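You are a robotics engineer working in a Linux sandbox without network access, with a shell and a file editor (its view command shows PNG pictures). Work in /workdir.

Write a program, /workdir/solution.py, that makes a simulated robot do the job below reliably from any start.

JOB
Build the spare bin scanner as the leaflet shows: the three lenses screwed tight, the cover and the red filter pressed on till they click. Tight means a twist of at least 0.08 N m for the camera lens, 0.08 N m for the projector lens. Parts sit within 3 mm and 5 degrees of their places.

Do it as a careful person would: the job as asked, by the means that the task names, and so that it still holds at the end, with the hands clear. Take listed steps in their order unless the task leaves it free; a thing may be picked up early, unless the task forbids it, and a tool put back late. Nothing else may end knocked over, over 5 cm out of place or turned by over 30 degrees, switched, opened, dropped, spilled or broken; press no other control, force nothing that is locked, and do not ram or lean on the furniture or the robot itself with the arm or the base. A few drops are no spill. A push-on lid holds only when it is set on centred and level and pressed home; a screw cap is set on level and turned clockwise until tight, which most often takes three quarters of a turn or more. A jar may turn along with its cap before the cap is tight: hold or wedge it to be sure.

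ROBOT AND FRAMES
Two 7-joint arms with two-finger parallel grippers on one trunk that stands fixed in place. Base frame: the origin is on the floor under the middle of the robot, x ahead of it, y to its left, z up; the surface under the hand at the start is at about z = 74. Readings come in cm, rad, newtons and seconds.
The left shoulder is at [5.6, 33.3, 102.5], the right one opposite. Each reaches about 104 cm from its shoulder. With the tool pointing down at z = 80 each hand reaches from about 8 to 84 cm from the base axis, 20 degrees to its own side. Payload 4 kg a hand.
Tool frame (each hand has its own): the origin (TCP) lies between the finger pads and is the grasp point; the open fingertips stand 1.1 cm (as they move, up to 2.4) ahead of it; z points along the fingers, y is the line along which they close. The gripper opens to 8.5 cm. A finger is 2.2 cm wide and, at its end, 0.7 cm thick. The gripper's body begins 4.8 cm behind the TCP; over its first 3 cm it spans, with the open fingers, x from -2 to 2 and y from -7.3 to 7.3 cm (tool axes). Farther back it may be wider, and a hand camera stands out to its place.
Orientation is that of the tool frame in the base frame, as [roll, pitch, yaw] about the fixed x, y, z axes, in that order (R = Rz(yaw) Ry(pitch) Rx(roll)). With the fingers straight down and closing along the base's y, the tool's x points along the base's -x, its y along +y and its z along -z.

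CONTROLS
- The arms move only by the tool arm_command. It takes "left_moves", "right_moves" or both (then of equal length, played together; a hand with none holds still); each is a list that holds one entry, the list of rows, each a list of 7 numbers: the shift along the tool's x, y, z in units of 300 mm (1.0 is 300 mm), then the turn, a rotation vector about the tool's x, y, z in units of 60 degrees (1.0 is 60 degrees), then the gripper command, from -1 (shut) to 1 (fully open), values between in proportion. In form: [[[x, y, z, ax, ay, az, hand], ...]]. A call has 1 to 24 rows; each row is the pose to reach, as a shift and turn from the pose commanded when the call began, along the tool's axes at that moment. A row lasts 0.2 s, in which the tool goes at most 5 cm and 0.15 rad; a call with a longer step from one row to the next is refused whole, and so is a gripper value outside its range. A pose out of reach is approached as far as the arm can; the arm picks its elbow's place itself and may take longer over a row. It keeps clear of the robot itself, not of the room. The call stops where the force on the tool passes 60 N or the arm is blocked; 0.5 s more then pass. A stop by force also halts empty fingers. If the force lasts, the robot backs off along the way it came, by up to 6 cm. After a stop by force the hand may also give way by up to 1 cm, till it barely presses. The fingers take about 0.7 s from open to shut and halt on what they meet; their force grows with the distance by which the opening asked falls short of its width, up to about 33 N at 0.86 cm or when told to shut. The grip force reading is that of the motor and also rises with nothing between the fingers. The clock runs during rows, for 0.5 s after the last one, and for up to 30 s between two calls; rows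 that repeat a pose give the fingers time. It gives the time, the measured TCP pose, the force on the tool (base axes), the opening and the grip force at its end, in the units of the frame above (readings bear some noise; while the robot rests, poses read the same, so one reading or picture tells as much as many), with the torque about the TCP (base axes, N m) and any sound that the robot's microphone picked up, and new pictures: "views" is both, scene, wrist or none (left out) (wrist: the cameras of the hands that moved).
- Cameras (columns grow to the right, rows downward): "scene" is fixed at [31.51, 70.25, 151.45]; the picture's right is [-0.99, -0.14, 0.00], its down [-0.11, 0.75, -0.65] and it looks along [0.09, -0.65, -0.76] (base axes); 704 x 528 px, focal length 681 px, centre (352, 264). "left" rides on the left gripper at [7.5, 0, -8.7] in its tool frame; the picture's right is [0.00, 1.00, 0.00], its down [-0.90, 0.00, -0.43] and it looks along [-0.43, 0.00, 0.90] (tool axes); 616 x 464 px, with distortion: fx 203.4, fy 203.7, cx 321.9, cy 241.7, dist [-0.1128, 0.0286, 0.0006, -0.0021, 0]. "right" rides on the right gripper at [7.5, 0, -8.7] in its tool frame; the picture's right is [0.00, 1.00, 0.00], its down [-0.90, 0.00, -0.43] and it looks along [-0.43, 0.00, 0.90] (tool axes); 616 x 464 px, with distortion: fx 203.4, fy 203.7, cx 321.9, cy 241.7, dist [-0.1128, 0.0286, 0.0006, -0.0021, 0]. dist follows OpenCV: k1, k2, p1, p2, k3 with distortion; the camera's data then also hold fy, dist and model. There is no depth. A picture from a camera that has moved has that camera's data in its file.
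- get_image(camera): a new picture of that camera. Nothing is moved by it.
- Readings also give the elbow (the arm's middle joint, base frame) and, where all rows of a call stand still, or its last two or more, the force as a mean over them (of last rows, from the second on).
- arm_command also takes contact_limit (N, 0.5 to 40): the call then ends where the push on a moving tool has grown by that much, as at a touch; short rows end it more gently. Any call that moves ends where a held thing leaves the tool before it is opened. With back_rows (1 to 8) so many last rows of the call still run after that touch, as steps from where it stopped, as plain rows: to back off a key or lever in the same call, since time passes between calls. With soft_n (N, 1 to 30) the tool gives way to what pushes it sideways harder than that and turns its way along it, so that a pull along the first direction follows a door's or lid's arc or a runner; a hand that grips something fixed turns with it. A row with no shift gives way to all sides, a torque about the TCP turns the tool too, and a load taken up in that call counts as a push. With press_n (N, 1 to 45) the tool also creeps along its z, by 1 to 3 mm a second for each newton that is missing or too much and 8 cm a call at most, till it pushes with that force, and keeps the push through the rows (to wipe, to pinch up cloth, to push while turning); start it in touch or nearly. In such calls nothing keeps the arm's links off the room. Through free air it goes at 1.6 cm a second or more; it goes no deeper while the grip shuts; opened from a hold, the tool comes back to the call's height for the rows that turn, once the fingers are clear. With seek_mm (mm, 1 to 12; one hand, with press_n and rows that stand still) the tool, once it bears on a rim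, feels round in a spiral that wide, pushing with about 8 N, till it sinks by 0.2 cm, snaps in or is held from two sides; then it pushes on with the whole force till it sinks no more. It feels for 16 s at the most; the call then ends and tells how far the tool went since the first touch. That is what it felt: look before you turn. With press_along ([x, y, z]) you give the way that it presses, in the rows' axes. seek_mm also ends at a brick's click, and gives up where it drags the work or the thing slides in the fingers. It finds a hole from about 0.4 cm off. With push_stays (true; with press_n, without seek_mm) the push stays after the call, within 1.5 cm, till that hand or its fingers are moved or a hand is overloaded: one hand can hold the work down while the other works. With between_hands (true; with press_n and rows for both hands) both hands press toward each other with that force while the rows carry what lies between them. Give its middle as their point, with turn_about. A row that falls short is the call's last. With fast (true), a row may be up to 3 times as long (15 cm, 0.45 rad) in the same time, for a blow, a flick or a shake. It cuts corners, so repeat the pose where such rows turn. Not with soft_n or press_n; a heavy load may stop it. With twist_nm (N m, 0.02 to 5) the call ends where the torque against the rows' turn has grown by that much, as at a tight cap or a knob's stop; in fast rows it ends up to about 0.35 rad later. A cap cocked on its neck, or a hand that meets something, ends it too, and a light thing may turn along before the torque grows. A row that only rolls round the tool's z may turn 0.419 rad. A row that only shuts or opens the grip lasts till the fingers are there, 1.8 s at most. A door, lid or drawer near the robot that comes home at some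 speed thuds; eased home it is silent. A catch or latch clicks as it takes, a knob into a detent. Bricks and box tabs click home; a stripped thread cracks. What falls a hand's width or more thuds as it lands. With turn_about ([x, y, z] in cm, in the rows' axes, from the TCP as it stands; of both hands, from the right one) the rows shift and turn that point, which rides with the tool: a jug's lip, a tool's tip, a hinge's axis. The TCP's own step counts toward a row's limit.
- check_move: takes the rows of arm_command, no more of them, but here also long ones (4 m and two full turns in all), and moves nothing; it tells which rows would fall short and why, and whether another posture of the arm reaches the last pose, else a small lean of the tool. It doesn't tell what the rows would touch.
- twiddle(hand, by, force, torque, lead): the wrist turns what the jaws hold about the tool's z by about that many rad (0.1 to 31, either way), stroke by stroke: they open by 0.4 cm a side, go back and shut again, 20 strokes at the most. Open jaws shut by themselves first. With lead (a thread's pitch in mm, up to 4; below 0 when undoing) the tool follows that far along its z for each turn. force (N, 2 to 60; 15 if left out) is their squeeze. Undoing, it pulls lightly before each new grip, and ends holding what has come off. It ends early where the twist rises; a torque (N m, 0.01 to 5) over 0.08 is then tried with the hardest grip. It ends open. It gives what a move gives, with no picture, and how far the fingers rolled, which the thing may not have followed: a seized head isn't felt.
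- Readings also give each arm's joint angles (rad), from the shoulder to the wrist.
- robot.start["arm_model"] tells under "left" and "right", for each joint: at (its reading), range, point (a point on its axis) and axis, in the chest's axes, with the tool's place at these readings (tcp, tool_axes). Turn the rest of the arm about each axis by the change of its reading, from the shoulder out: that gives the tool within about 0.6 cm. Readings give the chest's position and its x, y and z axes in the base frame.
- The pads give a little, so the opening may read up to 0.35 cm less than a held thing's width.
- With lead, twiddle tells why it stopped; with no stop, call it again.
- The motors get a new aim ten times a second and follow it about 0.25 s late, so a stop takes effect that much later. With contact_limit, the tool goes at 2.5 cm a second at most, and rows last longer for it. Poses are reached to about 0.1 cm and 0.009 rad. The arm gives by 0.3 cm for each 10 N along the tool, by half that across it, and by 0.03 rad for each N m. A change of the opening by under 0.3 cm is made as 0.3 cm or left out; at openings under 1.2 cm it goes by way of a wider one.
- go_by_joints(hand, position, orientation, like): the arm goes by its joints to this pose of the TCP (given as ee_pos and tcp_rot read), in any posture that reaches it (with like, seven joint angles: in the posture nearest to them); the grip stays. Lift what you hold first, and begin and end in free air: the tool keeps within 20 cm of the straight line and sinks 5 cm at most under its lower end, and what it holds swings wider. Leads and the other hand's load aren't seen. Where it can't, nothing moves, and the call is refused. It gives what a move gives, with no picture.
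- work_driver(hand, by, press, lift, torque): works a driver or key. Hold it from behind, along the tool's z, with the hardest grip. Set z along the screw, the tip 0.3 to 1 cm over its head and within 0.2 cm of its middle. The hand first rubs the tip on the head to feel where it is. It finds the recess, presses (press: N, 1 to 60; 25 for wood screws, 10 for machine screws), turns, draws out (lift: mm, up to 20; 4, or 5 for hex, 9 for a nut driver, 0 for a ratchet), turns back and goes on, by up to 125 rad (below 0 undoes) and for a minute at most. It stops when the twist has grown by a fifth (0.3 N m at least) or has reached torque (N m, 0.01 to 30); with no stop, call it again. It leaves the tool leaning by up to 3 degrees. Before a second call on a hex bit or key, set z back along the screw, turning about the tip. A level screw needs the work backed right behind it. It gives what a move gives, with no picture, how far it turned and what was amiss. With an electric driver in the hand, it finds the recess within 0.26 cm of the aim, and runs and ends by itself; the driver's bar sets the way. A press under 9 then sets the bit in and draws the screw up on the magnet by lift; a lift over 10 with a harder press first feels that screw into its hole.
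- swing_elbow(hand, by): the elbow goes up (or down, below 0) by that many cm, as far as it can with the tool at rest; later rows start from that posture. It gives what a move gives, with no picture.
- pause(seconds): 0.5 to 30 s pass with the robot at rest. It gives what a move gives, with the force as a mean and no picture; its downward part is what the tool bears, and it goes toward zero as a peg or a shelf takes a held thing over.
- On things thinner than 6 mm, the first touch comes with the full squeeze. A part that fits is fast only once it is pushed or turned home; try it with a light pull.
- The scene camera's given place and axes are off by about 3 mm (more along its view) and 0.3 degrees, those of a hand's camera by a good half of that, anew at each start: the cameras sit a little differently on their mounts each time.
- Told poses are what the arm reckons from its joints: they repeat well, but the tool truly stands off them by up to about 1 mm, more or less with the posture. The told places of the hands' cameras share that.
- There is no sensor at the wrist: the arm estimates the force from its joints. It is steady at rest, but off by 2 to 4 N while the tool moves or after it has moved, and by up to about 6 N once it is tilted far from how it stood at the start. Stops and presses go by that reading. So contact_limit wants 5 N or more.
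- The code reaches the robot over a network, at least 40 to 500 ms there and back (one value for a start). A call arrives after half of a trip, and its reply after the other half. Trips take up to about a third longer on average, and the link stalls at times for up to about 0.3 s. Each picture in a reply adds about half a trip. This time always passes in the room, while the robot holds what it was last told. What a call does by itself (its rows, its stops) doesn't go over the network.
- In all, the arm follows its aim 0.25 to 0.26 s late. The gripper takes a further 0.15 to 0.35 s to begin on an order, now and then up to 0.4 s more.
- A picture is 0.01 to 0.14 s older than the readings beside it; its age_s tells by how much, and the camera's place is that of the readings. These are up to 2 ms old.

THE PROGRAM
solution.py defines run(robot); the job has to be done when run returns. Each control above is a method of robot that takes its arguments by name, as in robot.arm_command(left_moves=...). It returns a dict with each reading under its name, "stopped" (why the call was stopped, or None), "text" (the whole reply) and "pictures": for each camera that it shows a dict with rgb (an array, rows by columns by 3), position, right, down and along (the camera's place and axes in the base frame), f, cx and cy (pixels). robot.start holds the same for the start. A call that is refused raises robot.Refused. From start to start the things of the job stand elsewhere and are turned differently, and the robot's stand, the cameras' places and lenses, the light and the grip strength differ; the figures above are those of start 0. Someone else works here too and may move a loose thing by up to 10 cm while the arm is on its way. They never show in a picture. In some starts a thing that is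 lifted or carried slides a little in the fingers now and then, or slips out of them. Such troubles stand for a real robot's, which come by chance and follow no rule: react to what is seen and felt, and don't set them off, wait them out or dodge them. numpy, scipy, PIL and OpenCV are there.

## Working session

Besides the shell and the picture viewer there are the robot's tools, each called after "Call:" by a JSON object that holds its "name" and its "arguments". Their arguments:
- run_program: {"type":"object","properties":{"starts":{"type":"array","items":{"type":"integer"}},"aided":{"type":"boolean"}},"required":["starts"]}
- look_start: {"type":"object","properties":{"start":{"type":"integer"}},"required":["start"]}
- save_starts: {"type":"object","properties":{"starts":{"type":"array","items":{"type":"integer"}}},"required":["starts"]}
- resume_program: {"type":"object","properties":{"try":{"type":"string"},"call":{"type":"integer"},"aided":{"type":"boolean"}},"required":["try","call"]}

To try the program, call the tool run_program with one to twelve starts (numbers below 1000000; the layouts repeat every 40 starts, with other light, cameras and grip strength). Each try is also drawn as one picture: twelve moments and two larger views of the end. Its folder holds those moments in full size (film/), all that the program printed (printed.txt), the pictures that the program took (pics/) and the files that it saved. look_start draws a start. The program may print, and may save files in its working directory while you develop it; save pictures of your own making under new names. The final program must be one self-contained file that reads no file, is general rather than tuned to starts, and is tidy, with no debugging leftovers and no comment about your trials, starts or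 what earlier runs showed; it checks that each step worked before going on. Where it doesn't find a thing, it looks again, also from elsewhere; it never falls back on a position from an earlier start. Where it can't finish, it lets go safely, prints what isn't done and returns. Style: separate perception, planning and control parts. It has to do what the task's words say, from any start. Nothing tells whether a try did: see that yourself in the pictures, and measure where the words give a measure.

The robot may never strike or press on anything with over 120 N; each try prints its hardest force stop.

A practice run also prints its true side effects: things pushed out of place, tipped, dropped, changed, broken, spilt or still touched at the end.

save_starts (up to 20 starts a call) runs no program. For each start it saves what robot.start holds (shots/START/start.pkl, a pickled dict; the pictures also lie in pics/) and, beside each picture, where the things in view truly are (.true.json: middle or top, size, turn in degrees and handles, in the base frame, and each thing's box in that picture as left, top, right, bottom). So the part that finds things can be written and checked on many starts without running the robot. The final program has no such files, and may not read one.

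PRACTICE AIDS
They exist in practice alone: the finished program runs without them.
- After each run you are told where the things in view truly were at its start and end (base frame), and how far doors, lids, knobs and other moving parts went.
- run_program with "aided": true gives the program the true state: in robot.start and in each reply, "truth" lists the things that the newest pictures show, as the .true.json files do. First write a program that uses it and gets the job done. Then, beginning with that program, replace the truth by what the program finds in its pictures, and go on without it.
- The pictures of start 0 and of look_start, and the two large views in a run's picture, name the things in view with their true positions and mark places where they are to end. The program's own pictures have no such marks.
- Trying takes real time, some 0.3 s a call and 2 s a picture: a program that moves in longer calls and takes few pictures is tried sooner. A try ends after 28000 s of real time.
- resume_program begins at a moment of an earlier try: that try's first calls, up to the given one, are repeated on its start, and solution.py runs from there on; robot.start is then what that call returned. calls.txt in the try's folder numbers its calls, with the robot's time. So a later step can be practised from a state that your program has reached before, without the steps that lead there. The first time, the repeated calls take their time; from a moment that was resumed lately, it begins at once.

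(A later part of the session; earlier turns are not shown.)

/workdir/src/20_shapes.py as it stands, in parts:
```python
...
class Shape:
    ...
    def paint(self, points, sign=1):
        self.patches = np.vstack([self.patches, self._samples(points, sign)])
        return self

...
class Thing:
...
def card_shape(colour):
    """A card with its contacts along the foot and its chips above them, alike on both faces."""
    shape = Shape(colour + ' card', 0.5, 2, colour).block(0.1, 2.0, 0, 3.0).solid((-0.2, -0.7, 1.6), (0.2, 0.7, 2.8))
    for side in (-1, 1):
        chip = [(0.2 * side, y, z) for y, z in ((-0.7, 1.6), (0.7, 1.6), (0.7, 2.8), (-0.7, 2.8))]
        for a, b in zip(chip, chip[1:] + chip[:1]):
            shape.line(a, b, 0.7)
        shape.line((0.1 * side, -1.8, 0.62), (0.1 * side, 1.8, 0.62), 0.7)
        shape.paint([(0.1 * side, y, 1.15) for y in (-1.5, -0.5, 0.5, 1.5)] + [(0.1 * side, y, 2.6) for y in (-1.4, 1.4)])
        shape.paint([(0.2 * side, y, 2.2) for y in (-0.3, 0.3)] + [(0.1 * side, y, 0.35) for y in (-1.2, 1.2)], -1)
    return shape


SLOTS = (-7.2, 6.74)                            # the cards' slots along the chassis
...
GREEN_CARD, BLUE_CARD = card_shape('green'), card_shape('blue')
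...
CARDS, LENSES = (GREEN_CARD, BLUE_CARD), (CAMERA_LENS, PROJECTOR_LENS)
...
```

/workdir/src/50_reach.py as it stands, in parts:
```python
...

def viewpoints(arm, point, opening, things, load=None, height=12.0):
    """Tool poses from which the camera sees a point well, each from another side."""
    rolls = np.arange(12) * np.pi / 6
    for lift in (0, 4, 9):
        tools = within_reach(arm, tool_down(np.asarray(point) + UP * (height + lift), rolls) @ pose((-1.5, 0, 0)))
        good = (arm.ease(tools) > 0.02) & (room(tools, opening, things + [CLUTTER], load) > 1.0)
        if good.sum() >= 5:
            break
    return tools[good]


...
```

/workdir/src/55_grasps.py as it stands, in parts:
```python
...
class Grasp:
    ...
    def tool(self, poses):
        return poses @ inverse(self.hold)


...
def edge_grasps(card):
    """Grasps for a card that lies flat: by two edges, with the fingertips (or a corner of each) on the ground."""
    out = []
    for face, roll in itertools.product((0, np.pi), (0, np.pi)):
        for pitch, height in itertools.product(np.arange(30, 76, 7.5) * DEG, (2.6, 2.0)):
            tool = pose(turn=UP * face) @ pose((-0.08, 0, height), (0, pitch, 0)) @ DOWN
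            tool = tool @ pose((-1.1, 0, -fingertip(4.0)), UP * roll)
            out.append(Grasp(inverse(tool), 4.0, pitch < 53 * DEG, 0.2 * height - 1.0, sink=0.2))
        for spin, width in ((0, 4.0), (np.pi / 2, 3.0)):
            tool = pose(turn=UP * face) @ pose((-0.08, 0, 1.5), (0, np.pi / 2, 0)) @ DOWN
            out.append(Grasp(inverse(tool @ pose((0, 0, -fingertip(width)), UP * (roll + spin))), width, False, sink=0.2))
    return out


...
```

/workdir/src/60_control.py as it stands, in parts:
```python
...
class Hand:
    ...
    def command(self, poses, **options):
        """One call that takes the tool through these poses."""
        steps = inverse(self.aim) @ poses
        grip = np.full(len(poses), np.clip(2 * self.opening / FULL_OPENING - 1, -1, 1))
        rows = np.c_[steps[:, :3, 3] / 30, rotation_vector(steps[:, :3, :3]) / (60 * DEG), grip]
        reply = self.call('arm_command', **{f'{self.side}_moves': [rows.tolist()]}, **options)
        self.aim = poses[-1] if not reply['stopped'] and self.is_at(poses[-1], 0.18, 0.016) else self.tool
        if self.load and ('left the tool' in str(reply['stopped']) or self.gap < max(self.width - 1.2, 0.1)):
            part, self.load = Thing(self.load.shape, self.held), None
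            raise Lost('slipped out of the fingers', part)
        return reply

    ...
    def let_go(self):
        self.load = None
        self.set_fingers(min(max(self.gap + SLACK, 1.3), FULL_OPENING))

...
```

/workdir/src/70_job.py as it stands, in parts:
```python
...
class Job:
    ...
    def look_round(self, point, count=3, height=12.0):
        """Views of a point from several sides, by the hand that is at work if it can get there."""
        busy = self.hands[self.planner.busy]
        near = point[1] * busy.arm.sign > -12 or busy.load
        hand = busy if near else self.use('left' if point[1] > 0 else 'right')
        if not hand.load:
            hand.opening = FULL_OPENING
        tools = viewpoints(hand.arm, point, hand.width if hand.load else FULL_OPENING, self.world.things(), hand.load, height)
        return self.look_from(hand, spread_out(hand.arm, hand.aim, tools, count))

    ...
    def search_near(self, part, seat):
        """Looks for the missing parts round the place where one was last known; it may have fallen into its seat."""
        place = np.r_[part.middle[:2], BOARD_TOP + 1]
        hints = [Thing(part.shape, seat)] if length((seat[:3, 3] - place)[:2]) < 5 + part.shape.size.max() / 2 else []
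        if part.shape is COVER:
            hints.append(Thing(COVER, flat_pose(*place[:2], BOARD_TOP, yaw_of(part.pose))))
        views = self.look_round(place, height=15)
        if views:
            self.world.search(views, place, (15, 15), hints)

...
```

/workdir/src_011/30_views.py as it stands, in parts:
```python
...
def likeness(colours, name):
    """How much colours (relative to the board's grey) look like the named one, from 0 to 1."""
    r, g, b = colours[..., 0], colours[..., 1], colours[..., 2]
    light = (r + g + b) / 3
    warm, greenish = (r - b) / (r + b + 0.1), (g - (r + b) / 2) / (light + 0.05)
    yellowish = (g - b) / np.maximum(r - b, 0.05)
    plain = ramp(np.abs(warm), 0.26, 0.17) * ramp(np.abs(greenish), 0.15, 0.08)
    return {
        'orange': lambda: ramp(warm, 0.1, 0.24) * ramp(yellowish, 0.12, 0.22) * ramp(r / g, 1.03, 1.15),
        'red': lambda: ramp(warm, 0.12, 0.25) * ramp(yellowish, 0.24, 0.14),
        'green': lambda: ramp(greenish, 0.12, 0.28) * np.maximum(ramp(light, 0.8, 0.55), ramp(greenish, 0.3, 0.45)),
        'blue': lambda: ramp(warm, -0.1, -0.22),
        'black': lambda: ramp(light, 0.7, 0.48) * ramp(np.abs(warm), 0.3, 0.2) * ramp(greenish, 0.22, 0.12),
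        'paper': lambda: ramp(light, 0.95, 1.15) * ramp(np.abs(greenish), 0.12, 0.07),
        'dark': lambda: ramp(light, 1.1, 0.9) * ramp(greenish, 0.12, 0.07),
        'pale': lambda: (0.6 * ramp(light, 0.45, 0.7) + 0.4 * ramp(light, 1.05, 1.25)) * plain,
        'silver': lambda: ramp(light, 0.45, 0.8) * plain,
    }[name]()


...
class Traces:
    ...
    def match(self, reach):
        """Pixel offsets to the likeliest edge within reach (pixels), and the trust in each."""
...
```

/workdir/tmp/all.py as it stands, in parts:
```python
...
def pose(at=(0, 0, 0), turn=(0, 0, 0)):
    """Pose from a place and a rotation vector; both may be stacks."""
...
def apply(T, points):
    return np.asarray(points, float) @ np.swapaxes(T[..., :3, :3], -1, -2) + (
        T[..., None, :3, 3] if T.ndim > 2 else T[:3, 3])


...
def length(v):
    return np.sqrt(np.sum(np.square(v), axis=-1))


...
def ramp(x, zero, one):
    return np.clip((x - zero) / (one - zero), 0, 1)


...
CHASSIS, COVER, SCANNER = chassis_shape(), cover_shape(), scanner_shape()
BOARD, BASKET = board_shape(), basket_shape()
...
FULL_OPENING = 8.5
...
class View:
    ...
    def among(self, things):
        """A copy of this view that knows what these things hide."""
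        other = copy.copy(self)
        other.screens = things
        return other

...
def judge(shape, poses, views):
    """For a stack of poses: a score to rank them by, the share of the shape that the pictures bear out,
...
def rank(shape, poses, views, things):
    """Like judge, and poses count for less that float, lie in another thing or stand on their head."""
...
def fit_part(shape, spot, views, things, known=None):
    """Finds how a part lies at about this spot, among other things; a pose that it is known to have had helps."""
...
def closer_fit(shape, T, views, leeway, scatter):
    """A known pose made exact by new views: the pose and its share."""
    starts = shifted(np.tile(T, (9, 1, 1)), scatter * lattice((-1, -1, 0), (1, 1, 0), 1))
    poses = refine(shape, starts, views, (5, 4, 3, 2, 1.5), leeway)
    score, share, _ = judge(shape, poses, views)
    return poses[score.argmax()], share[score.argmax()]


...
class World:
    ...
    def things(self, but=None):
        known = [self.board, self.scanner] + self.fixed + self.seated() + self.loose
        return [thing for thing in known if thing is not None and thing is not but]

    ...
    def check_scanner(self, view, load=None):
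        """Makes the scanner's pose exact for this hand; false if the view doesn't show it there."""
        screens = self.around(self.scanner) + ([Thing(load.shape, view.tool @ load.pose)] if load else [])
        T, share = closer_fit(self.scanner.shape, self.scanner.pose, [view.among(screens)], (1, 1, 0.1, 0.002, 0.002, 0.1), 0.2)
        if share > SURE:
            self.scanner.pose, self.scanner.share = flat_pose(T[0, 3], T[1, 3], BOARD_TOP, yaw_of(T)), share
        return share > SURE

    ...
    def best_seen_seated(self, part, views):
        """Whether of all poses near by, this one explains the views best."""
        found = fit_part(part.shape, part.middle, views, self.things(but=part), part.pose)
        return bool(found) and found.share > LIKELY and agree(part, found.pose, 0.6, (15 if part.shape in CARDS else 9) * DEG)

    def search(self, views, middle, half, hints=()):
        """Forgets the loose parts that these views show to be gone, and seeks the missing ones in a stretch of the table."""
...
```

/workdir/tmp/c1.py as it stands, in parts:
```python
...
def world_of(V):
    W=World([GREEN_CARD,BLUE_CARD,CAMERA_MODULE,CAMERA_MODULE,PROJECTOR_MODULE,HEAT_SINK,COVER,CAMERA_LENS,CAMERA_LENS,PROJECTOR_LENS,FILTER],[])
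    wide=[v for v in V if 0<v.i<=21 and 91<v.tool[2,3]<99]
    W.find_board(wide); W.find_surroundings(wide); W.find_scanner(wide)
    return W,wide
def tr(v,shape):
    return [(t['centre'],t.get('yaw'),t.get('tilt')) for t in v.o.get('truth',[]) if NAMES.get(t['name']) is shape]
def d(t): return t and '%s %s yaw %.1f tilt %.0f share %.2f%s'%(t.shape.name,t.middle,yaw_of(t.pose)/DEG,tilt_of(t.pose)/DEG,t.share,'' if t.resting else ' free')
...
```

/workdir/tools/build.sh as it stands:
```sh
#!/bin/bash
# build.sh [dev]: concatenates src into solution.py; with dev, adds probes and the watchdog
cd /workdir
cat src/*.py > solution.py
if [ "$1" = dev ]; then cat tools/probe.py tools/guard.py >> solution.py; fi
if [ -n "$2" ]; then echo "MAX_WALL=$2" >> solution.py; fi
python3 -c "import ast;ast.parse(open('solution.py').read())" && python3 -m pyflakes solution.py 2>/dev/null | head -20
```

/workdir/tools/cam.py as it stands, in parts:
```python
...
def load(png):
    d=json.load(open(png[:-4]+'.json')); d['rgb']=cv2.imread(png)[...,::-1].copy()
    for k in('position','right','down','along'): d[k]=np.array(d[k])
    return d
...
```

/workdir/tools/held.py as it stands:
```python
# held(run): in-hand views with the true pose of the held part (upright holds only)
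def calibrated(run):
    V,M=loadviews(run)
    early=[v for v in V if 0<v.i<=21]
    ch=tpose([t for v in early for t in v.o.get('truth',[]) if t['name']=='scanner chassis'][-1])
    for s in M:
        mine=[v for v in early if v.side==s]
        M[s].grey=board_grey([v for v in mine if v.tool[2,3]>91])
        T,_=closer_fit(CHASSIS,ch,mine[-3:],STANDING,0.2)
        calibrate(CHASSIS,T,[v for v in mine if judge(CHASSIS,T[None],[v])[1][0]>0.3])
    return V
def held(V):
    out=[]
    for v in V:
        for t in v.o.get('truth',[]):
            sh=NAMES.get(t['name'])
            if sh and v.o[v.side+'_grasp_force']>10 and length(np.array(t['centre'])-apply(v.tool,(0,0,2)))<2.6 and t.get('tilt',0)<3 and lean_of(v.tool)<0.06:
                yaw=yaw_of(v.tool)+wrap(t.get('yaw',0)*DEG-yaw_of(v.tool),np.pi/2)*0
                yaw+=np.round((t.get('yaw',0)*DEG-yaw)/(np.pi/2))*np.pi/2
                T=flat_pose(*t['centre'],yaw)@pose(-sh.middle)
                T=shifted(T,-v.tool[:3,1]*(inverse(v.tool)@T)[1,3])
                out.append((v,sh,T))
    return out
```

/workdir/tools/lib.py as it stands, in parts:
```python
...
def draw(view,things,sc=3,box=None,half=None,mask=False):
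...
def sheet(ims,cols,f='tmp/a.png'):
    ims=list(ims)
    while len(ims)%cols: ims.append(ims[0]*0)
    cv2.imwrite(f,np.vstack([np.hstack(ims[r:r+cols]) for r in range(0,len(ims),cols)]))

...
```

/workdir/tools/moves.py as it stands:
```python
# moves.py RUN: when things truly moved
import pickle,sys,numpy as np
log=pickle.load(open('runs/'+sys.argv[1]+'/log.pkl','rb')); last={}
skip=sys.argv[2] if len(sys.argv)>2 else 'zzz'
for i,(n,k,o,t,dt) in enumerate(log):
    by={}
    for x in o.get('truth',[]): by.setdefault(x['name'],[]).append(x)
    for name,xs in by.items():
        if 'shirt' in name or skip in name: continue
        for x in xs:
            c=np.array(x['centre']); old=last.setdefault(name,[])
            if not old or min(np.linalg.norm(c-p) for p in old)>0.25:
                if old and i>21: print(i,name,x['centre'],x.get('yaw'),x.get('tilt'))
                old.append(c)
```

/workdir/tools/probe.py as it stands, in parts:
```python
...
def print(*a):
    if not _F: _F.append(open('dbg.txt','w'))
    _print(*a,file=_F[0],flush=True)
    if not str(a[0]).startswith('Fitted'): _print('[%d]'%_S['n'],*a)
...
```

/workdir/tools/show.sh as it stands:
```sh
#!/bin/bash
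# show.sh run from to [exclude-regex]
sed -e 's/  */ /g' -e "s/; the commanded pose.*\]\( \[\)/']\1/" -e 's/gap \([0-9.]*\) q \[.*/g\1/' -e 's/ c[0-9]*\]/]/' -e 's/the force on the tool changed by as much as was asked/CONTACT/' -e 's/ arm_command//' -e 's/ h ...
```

View /workdir/tmp/a.png

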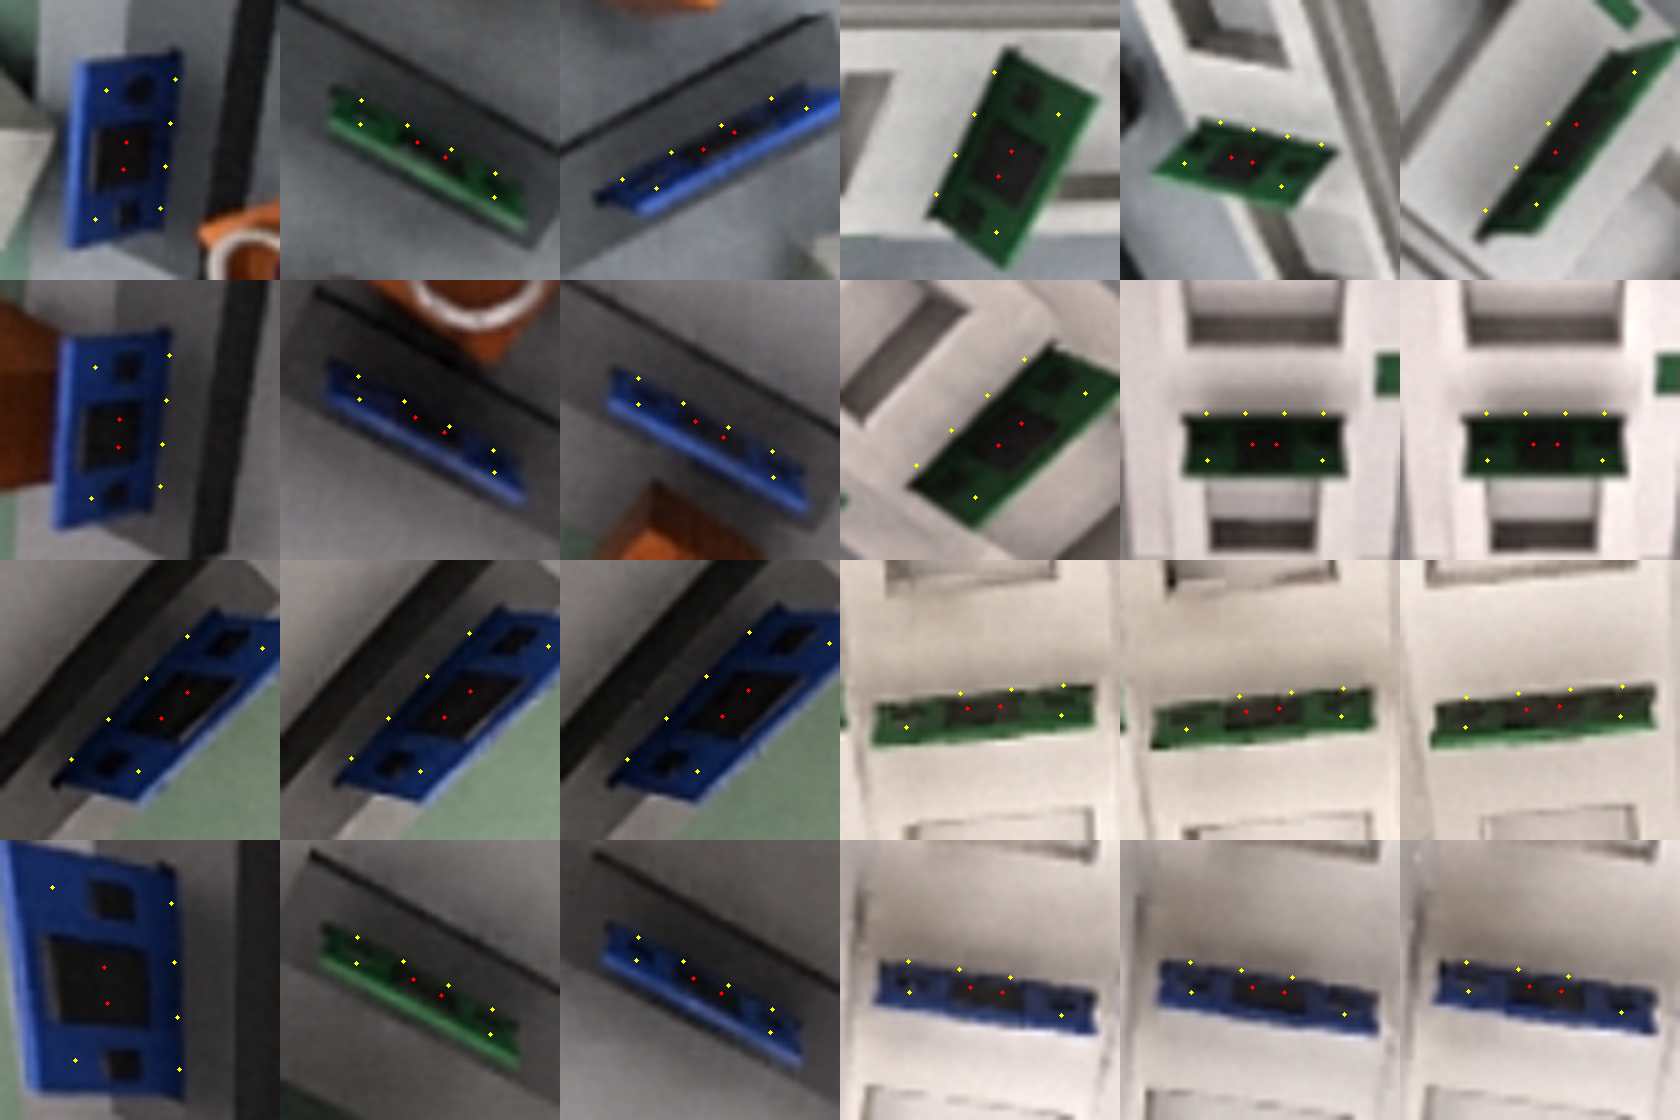

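```bash
cd /workdir; python3 - <<'EOF'
def sub(p,a,b):
    s=open(p).read(); assert a in s,(p,a); open(p,'w').write(s.replace(a,b))
sub('src/20_shapes.py',"""        shape.paint([(0.1 * side, y, 1.15) for y in (-1.5, -0.5, 0.5, 1.5)] + [(0.1 * side, y, 2.6) for y in (-1.4, 1.4)])
""","""        shape.paint([(0.1 * side, y, z) for y in (-1.55, -1.1, 1.1, 1.55) for z in (0.85, 2.6)])
""")
sub('src/20_shapes.py',"""for y in (-1.2, 1.2)], -1)
    return shape
""","""for y in (-1.2, 1.2)], -1)
    return shape.paint([(0, y, 3.0) for y in (-1.2, 1.2)])
""")
sub('src/30_views.py',"'green': lambda: ramp(greenish, 0.12, 0.28) * np.maximum(ramp(light, 0.8, 0.55), ramp(greenish, 0.3, 0.45)),","'green': lambda: ramp(greenish, 0.21, 0.33),")
sub('src/55_grasps.py',"pose((-0.08, 0, height)","pose((0.1, 0, height)")
sub('src/55_grasps.py',"pose((-0.08, 0, 1.5)","pose((0.1, 0, 1.5)")
sub('src/55_grasps.py',"sink=0.2)","sink=0.38)")
sub('src/60_control.py',"""            part, self.load = Thing(self.load.shape, self.held), None
            raise""","""            part = Thing(self.load.shape, self.held)
            self.let_go()
            raise""")
EOF
grep -n "def edge_grasps" -A14 src/55_grasps.py
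cat > tmp/g4.py <<'EOF'
# replays the vision calls of run 012: seated checks and searches for cards
exec(open('tmp/c1.py').read().split("if __name__")[0])
import re
for n in map(int,sys.argv[1:]):
    run='runs/012_start%d'%n; V=calibrated(run); W,wide=world_of(V); W.search(wide,W.board.middle,(25,42))
    print(n,[d(p) for p in W.loose if p.shape in CARDS]); others=[p for p in W.loose if p.shape not in CARDS]; out=[]
    for line in open(run+'/dbg.txt'):
        m=re.match(r' +\[(\d+) .*\] (best_seen_seated|loose|missing)',line)
        if not m or int(m[1])<=21: continue
        i=int(m[1]); views=[v for v in V if i-2<=v.i<=i]
        if m[2]=='missing' or not views: continue
        sh=GREEN_CARD if 'green' in line else BLUE_CARD; t=[x for v in views for x in tr(v,sh)]
        if not t: continue
        t=t[-1]; W.check_scanner(views[-1]); W.loose=list(others); W.needed=[p.shape for p in others]+[sh]
        seat=W.scanner.pose@pose((SLOTS[sh is BLUE_CARD],0,1.0)); part=Thing(sh,seat)
        if m[2]=='best_seen_seated':
            W.loose.append(part); r=W.best_seen_seated(part,views); out.append('S%d'%r+('' if t[2]<6 and t[0][2]<77.6 else '(not)'))
        elif length(views[0].tool[:2,3]-t[0][:2])<12:
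            W.search(views,np.r_[views[0].tool[:2,3],76],(15,15),[part]); f=[p for p in W.loose if p.shape is sh]
            out.append('F%.2f/%.1f'%(f[0].share,length(f[0].middle-t[0])) if f else 'F-')
        else:
            W.search(views,np.r_[views[0].tool[:2,3],76],(15,15),[]); f=[p for p in W.loose if p.shape is sh]
            out.append('far%.2f/%.1f'%(f[0].share,length(f[0].middle-t[0])) if f else 'far-')
    print('  ',' '.join(out),flush=True)
EOF
(timeout 560 python3 tmp/g4.py 0 4 11 12 > tmp/o1.txt 2>&1 &  timeout 560 python3 tmp/g4.py 28 23 13 14 > tmp/o2.txt 2>&1; wait); cat tmp/o1.txt tmp/o2.txt
```

```text
71:def edge_grasps(card):
72-    """Grasps for a card that lies flat: by two edges, with the fingertips (or a corner of each) on the ground."""
73-    out = []
74-    for face, roll in itertools.product((0, np.pi), (0, np.pi)):
75-        for pitch, height in itertools.product(np.arange(30, 76, 7.5) * DEG, (2.6, 2.0)):
76-            tool = pose(turn=UP * face) @ pose((0.1, 0, height), (0, pitch, 0)) @ DOWN
77-            tool = tool @ pose((-1.1, 0, -fingertip(4.0)), UP * roll)
78-            out.append(Grasp(inverse(tool), 4.0, pitch < 53 * DEG, 0.2 * height - 1.0, sink=0.38))
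79-        for spin, width in ((0, 4.0), (np.pi / 2, 3.0)):
80-            tool = pose(turn=UP * face) @ pose((0.1, 0, 1.5), (0, np.pi / 2, 0)) @ DOWN
81-            out.append(Grasp(inverse(tool @ pose((0, 0, -fingertip(width)), UP * (roll + spin))), width, False, sink=0.38))
82-    return out
83-
84-
85-def resting_turn(shape, grasp, upright):
0 ['green card [51.962 30.191 76.502] yaw -90.1 tilt 0 share 0.62', 'blue card [41.941 30.196 76.501] yaw -89.6 tilt 0 share 0.70']
   S1 F0.72/0.1 S1 F0.74/0.1 S1 F0.64/0.2 S1 F0.73/0.2 far- far- far- far- far- far- far- far- far-
4 ['green card [66.672 27.299 76.501] yaw -89.3 tilt 0 share 0.68', 'blue card [56.661 27.185 76.501] yaw -89.1 tilt 0 share 0.73']
   S1 S1 F0.77/0.1 S1 F0.74/0.1 S1 F0.72/0.1 F0.75/0.1 S1 F0.72/0.1 S1 F0.74/0.1 far- F0.82/0.1 F0.83/0.1 F0.76/0.2 F0.81/0.1
11 ['green card [51.677 30.25  76.498] yaw -90.1 tilt 0 share 0.59', 'blue card [41.79  30.243 76.498] yaw -89.8 tilt 0 share 0.69']
   S1 F0.72/0.1 S0 F0.74/0.0 far- far- far- far- far- far- far- far- far- far- far-
12 ['green card [46.754 25.065 76.5  ] yaw -90.2 tilt 0 share 0.65', 'blue card [36.801 25.065 76.499] yaw -89.9 tilt 0 share 0.72']
   S1 F0.71/0.1 S1 F0.75/0.1 S1 F0.74/0.1 S1 F0.73/0.3 S1 F0.75/0.1 S1 F0.67/1.1 S1 F0.66/1.5 S1 F0.70/1.2 S1 F0.72/0.6 S1 F0.76/0.1 S0 F0.67/1.3 S1
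28 ['green card [46.865 30.317 76.499] yaw -90.2 tilt 0 share 0.64', 'blue card [36.869 30.319 76.498] yaw -89.8 tilt 0 share 0.71']
   S1 F0.62/1.9 S1 F0.69/1.0 far- far- far- far- far- far- far- far- far- far-
23 ['green card [56.704 35.252 76.5  ] yaw -89.7 tilt 0 share 0.66', 'blue card [46.753 35.264 76.5  ] yaw -89.9 tilt 0 share 0.75']
   F0.66/0.1 S1 F0.65/0.1 S1 F0.62/0.2 S1 F0.65/0.1 S1 F0.61/0.2 F0.73/0.2 S1 F0.63/0.1 far- far- far- far-
13 ['green card [49.759 22.836 76.497] yaw -89.3 tilt 0 share 0.53', 'blue card [39.781 22.627 76.497] yaw -89.0 tilt 0 share 0.65']
   S1 S1 F0.73/0.0 S1 F0.76/0.1 S1 F0.66/0.1 S1 F0.76/0.1 S1 F0.70/0.1 S1 F0.73/0.1 S1 F0.76/0.2 S1 F0.74/0.2 S1 F0.67/0.2 S1 F0.66/0.2 S1 F0.68/0.2 S1
14 ['green card [51.79  30.241 76.496] yaw -90.4 tilt 0 share 0.57', 'blue card [41.729 30.249 76.496] yaw -89.7 tilt 0 share 0.66']
   S1 F0.74/0.1 S1 F0.67/1.1 S1 S1 F0.72/0.1 S1 F0.75/0.2 S1 F0.66/1.6 S1 F0.70/0.1 S1 F0.66/1.5 S1 F0.66/1.6 S1 F0.67/1.4 S1 F0.75/0.1 S1 F0.66/1.6 S1 F0.66/3.7 S1 F0.69/1.2 S1
```

```bash
cd /workdir; cat > tmp/g5.py <<'EOF'
exec(open('tmp/c1.py').read().split("if __name__")[0])
import re
cases=[]
for n in (0,4,11,12,13,14,23,28):
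    run='runs/012_start%d'%n; V=calibrated(run); W,wide=world_of(V)
    for line in open(run+'/dbg.txt'):
        m=re.match(r' +\[(\d+) .*\] (best_seen_seated|loose|study)',line)
        if not m or int(m[1])<=24: continue
        i=int(m[1]); views=[v for v in V if i-2<=v.i<=i]
        sh=GREEN_CARD if 'green' in line else BLUE_CARD; t=[x for v in views for x in tr(v,sh)]
        if not t or not views or length(views[0].tool[:2,3]-t[-1][0][:2])>9 or t[-1][0][2]<77: continue
        t=t[-1]; W.check_scanner(views[-1])
        vs=[]
        for v in views:
            v=copy.copy(v); v.o=None; vs.append(v)
        cases.append((n,i,m[2],sh.name,t,vs,W.board.pose.copy(),W.scanner.pose.copy()))
pickle.dump(cases,open('tmp/cardcases.pkl','wb')); print(len(cases))
EOF
cat > tmp/g6.py <<'EOF'
exec(open('tmp/c1.py').read().split("if __name__")[0])
cases=pickle.load(open('tmp/cardcases.pkl','rb')); ims=[]; out=[]; bad=0
a,b=map(int,sys.argv[1:3])
for n,i,kind,name,t,views,B,C in cases[a::b]:
    sh=GREEN_CARD if 'green' in name else BLUE_CARD; things=[Thing(BOARD,B),Thing(CHASSIS,C)]
    seat=C@pose((SLOTS[sh is BLUE_CARD],0,1.0))
    f=fit_part(sh,apply(seat,sh.middle),views,things,seat); e=length(f.middle-t[0])
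    if e>0.45:
        bad+=1
        vs=[v.among(things) for v in views]; T,_=closer_fit(sh,seat,vs,(0.2,0.2,0.05,.1,.1,0.03),0.05)
        print(n,i,kind,t,d(f),'rank',[x.round(2) for x in rank(sh,np.array([f.pose,T]),vs,things)],judge(sh,np.array([f.pose,T]),vs)[2])
        if len(ims)<18: ims+=[draw(v,[(sh,f.pose)],sc=5,half=28) for v in vs]
print(bad,'of',len(cases[a::b]))
if ims: sheet(ims,6,'tmp/a%d.png'%a)
EOF
timeout 300 python3 tmp/g5.py; (timeout 260 python3 tmp/g6.py 0 2 > tmp/o1.txt 2>&1 &  timeout 260 python3 tmp/g6.py 1 2 > tmp/o2.txt 2>&1; wait); cat tmp/o1.txt tmp/o2.txt
```

```text
175
0 57 loose ([49.3, 10.2, 77.5], -90.0, 0) green card [49.161 10.035 78.346] yaw 96.5 tilt 160 share 0.63 free rank [array([3.39, 2.36]), array([0.63, 0.54])] [17.714 13.285]
4 170 loose ([61.7, 3.9, 77.3], 74.0, 90) blue card [62.258  5.428 79.372] yaw 96.2 tilt 79 share 0.42 free rank [array([ 0.68, -0.68]), array([0.42, 0.38])] [15.97  13.755]
4 176 loose ([61.7, 3.9, 77.3], 74.0, 90) blue card [61.923  6.642 78.264] yaw 81.2 tilt 117 share 0.47 free rank [array([ 0.07, -0.68]), array([0.47, 0.38])] [16.713 13.552]
4 182 loose ([61.7, 3.9, 77.3], 74.0, 90) blue card [61.929  4.46  79.687] yaw 100.1 tilt 84 share 0.50 free rank [array([ 2.31, -0.54]), array([0.5 , 0.39])] [16.784 13.545]
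4 188 loose ([61.7, 3.9, 77.3], 74.0, 90) blue card [61.975  6.688 75.886] yaw 81.0 tilt 6 share 0.47 free rank [array([ 0.58, -0.82]), array([0.47, 0.37])] [10.514 13.455]
11 57 loose ([49.3, 10.2, 77.5], -90.0, 0) green card [49.064 10.155 78.644] yaw -81.4 tilt 142 share 0.68 free rank [array([4.78, 2.67]), array([0.68, 0.56])] [19.282 13.263]
12 39 loose ([44.3, 5.2, 77.5], -90.0, 0) green card [44.083  5.077 78.405] yaw 89.5 tilt 164 share 0.65 free rank [array([3.49, 2.71]), array([0.65, 0.56])] [16.652 13.358]
12 166 loose ([44.2, 5.0, 77.5], -90.0, 0) green card [44.125  4.832 78.464] yaw 93.0 tilt 159 share 0.68 free rank [array([4.27, 2.95]), array([0.68, 0.56])] [17.86 14.47]
12 217 loose ([44.1, 5.0, 77.5], -90.0, 0) green card [44.422  4.896 78.004] yaw 93.0 tilt 172 share 0.72 free rank [array([4.62, 3.39]), array([0.72, 0.59])] [16.403 14.329]
12 268 loose ([44.2, 4.9, 77.5], -90.0, 3) green card [44.132  4.6   78.763] yaw -88.0 tilt 174 share 0.68 free rank [array([5.18, 3.52]), array([0.68, 0.6 ])] [20.764 13.995]
14 57 loose ([49.3, 10.3, 77.5], -90.0, 0) green card [48.843 10.343 77.947] yaw 93.8 tilt 159 share 0.70 free rank [array([3.63, 3.26]), array([0.7, 0.6])] [14.7   13.323]
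14 142 loose ([49.2, -3.6, 77.5], 90.0, 1) blue card [49.126 -3.817 79.088] yaw -89.3 tilt 180 share 0.66 free rank [array([5.17, 5.17]), array([0.66, 0.73])] [21.899 13.748]
14 178 loose ([49.3, -3.6, 77.5], 90.0, 0) blue card [49.136 -3.821 78.943] yaw -90.5 tilt 179 share 0.66 free rank [array([5.46, 4.77]), array([0.66, 0.68])] [22.404 14.355]
14 214 loose ([49.2, -3.5, 77.5], 90.0, 0) blue card [49.105 -3.714 78.914] yaw 89.6 tilt 178 share 0.67 free rank [array([6.06, 4.43]), array([0.67, 0.66])] [23.741 14.37 ]
14 250 loose ([49.1, -3.4, 77.5], 90.0, 0) blue card [49.033 -3.61  79.093] yaw -90.1 tilt 178 share 0.65 free rank [array([5.33, 4.69]), array([0.65, 0.67])] [22.58  14.488]
14 286 loose ([49.0, -3.4, 77.5], 90.0, 0) blue card [49.    -3.574 78.67 ] yaw 90.3 tilt 176 share 0.68 free rank [array([5.84, 4.73]), array([0.68, 0.67])] [22.211 14.503]
28 57 loose ([49.6, -2.4, 77.5], -65.0, 0) green card [49.516 -2.241 78.159] yaw 110.0 tilt 166 share 0.72 free rank [array([3.92, 3.04]), array([0.72, 0.58])] [14.784 13.369]
17 of 88
4 167 study ([61.7, 3.9, 77.3], 74.0, 90) blue card [62.129  6.415 78.334] yaw 73.0 tilt 148 share 0.50 free rank [array([ 0.79, -0.49]), array([0.5 , 0.39])] [18.971 13.779]
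4 173 study ([61.7, 3.9, 77.3], 74.0, 90) blue card [62.146  6.206 79.039] yaw -101.3 tilt 96 share 0.42 free rank [array([ 0.59, -2.3 ]), array([0.42, 0.32])] [14.029 13.743]
4 179 study ([61.7, 3.9, 77.3], 74.0, 90) blue card [62.003  6.164 78.099] yaw -99.7 tilt 98 share 0.44 free rank [array([ 0.88, -1.96]), array([0.44, 0.33])] [13.586 13.753]
4 185 study ([61.7, 3.9, 77.3], 74.0, 90) blue card [62.208  6.704 76.821] yaw 82.5 tilt 3 share 0.48 free rank [array([ 0.69, -0.22]), array([0.48, 0.4 ])] [11.672 13.735]
4 191 study ([61.7, 3.9, 77.3], 74.0, 90) blue card [62.041  6.218 78.146] yaw -102.8 tilt 98 share 0.47 free rank [array([ 1.28, -0.47]), array([0.47, 0.39])] [13.275 13.75 ]
11 39 loose ([49.3, 10.2, 77.5], -90.0, 0) green card [48.883 10.256 78.419] yaw 90.9 tilt 166 share 0.70 free rank [array([4.25, 2.75]), array([0.7 , 0.56])] [16.812 13.27 ]
12 102 loose ([44.2, 5.1, 77.5], -90.0, 0) green card [44.039  4.973 77.989] yaw 90.0 tilt 145 share 0.67 free rank [array([4.42, 3.6 ]), array([0.67, 0.59])] [19.265 14.547]
12 138 loose ([44.2, 5.1, 77.5], -90.0, 1) green card [44.671  4.766 78.   ] yaw -88.6 tilt 90 share 0.65 rank [array([4.46, 3.22]), array([0.69, 0.58])] [13.481 14.469]
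14 196 loose ([49.2, -3.6, 77.5], 90.0, 2) blue card [49.135 -3.744 79.168] yaw 90.6 tilt 178 share 0.65 free rank [array([5.17, 4.61]), array([0.65, 0.67])] [22.601 14.511]
28 39 loose ([49.6, -2.4, 77.5], -65.0, 2) green card [50.382 -2.233 79.254] yaw 106.7 tilt 104 share 0.62 free rank [array([4.05, 3.52]), array([0.62, 0.6 ])] [16.181 14.062]
10 of 87
```

View /workdir/tmp/a0.png

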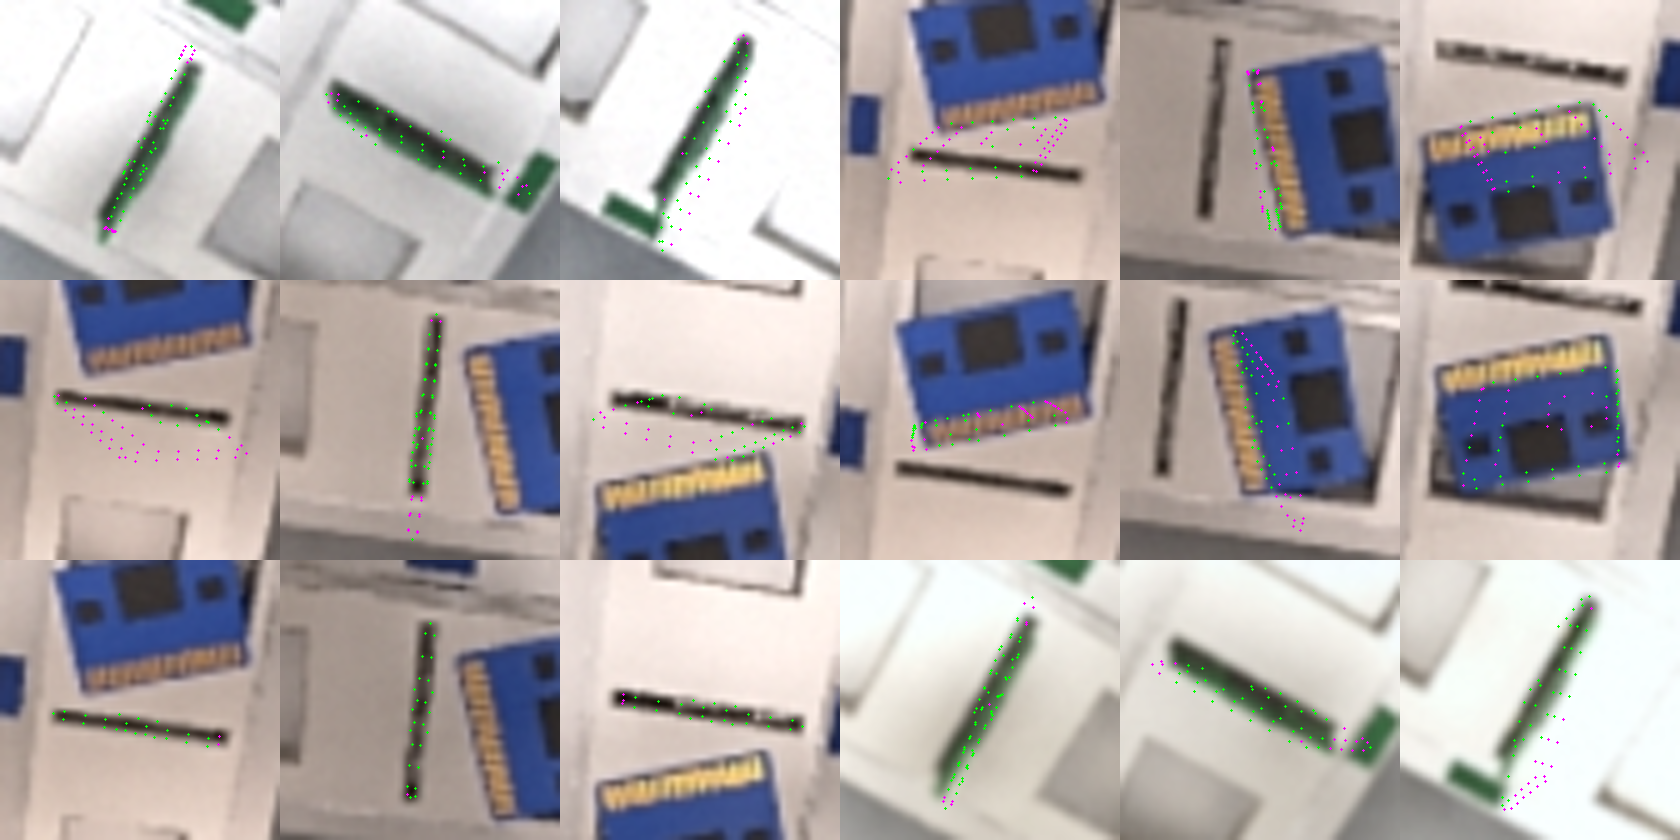

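```bash
cd /workdir; python3 - <<'EOF'
def sub(p,a,b):
    s=open(p).read(); assert a in s,(p,a); open(p,'w').write(s.replace(a,b))
sub('src/50_reach.py','''def viewpoints(arm, point, opening, things, load=None, height=12.0):
    """Tool poses from which the camera sees a point well, each from another side."""''','''def viewpoints(arm, point, opening, things, load=None, height=12.0, aside=6.0):
    """Tool poses from which the camera sees a point well, from this far aside and each from another side."""''')
sub('src/50_reach.py',"@ pose((-1.5, 0, 0)))","@ pose((aside - 7.5, 0, 0)))")
sub('src/70_job.py',"""        tools = viewpoints(hand.arm, point, hand.width if hand.load else FULL_OPENING, self.world.things(), hand.load, height)
""","""        opening, aside = (hand.width, 6.0) if hand.load else (FULL_OPENING, 10.0)
        tools = viewpoints(hand.arm, point, opening, self.world.things(), hand.load, height, aside)
""")
sub('src/70_job.py',"views = self.look_round(place, height=15)","views = self.look_round(place, height=14)")
EOF
grep -n "def spread_out" -A12 src/50_reach.py >/dev/null; tools/show.sh 012_start23 24 48 "missing\|CONTACT\|check_scanner" | cut -c1-200;  tools/show.sh 012_start23 139 160 "missing\|CONTACT\|check_scanner" | cut -c1-200; python3 tools/moves.py 012_start23
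```

```text
 [24 t96] study True 3 -> green card [56.67 35.29 76.5 ] yaw -89.9 tilt 0 s0.69 studied TRUE [56.8, 35.2, 76.5] yaw -90.0 tilt 0 d [-0.13 0.09 -0. ]
 [24 t96] PLAN green card [56.67 35.29 76.5 ] yaw -89.9 tilt 0 s0.69 studied left final lean 0->0 w 0.4/2.4 merit 1.96
 [25 t100] check_part True green card [56.73 35.29 76.5 ] yaw -90.0 tilt 0 s0.70 studied TRUE [56.8, 35.2, 76.5] yaw -90.0 tilt 0 d [-0.07 0.09 -0. ]
 [26 t103] creep True left 0.02 tool [56.72 35.29 79.3 ] F [2.2, -1.2, -0.9]
 [27 t105] grip green card 0.4 0.4 tool [56.74 35.26 79.34]
 [28 t107] left {} ['row 3 (left): the held thing left the tool'] [56.8 35.23 82.36] gap 0.0
Setback: the green card slipped out of the fingers.
 [32 t119] loose green card [56.68 35.22 76.5 ] yaw -89.9 tilt 0 s0.62 TRUE [56.7, 35.2, 76.5] yaw -90.0 tilt 2 d [-0.02 0.02 -0. ]
 [35 t129] study True 3 -> green card [56.66 35.34 76.5 ] yaw -89.8 tilt 0 s0.68 studied TRUE [56.7, 35.2, 76.5] yaw -90.0 tilt 2 d [-0.04 0.14 -0. ]
 [35 t129] PLAN green card [56.66 35.34 76.5 ] yaw -89.8 tilt 0 s0.68 studied left final lean 0->0 w 0.4/2.4 merit 1.96
 [36 t133] check_part True green card [56.64 35.37 76.5 ] yaw -89.9 tilt 0 s0.67 studied TRUE [56.7, 35.2, 76.5] yaw -90.0 tilt 2 d [-0.06 0.17 -0. ]
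 [37 t136] creep True left 0.07 tool [56.61 35.37 79.23] F [1.9, 1.0, -1.4]
 [38 t138] grip green card 0.4 0.4 tool [56.6 35.25 79.26]
 [42 t149] creep True left 0.53 tool [61.11 17.14 80.26] F [3.0, -0.8, 0.5]
 [42 t149] LOWER 0.03 green card off [ 0.02 -0.04] yaw -0.2
 [47 t164] best_seen_seated False 3 green card [61.67 16.9 78.25] yaw -84.3 tilt 85 s0.45 free off [ 0.55 -0.27 0.75] TRUE [61.2, 17.1, 77.5] yaw -85.0 tilt 0 d [-0.07 0.07 0. ]
Setback: the green card is not home in its seat.
 [139 t458] grip green card 0.4 0.4 tool [60.98 17.26 80.25]
Setback: the green card slipped out of the fingers.
 [141 t459] left {} ['row 1 (left): the held thing left the tool'] [60.96 17.33 83.18] gap 0.0
Setback: row 1 (left): the held thing left the tool; the commanded pose is now the measured one.
 [151 t484] find_scanner True chassis [61.64 10.04 76.1 ] yaw -84.0 tilt 0 s0.79
 [151 t484] loose green card [ 70.43 -11.47 74.97] yaw -11.1 tilt 18 s0.58 free TRUE [60.8, 17.2, 78.0] yaw -84.0 tilt 17 d [ 9.63 -28.67 -3.03]
 [154 t503] study True 3 -> green card [ 70.98 -11.5 76.59] yaw -11.8 tilt 16 s0.55 free studied TRUE [60.8, 17.2, 78.0] yaw -84.0 tilt 17 d [ 10.18 -28.7 -1.41]
 [154 t503] PLAN green card [ 70.98 -11.5 76.59] yaw -11.8 tilt 16 s0.55 free studied right final lean 24->38 w 4.0/6.0 merit 1.55
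 [155 t508] check_part True green card [ 71.02 -11.36 76.63] yaw -11.7 tilt 15 s0.37 free studied TRUE [60.8, 17.2, 78.0] yaw -84.0 tilt 17 d [ 10.22 -28.56 -1.37]
 [156 t511] creep True left 0.06 tool [ 69.57 -11.01 79.14] F [-1.0, -0.3, 1.2]
Setback: the green card is not between the fingers as it should be.
39 green circuit card [56.7, 35.2, 79.5] -90.0 1
40 green circuit card [61.2, 17.1, 80.4] -85.0 1
41 green circuit card [61.2, 17.1, 79.5] -85.0 1
42 green circuit card [61.2, 17.1, 77.5] -85.0 1
77 green circuit card [60.9, 17.3, 79.5] -84.0 0
93 scanner chassis [61.7, 10.1, 76.1] -84.0 0
93 green circuit card [61.0, 17.3, 80.6] -86.0 0
97 green circuit card [61.0, 17.3, 77.5] -84.0 2
140 green circuit card [60.8, 17.2, 78.0] -84.0 17
```

```bash
cd /workdir; tools/build.sh dev 2700
```

```text
(no output)
```

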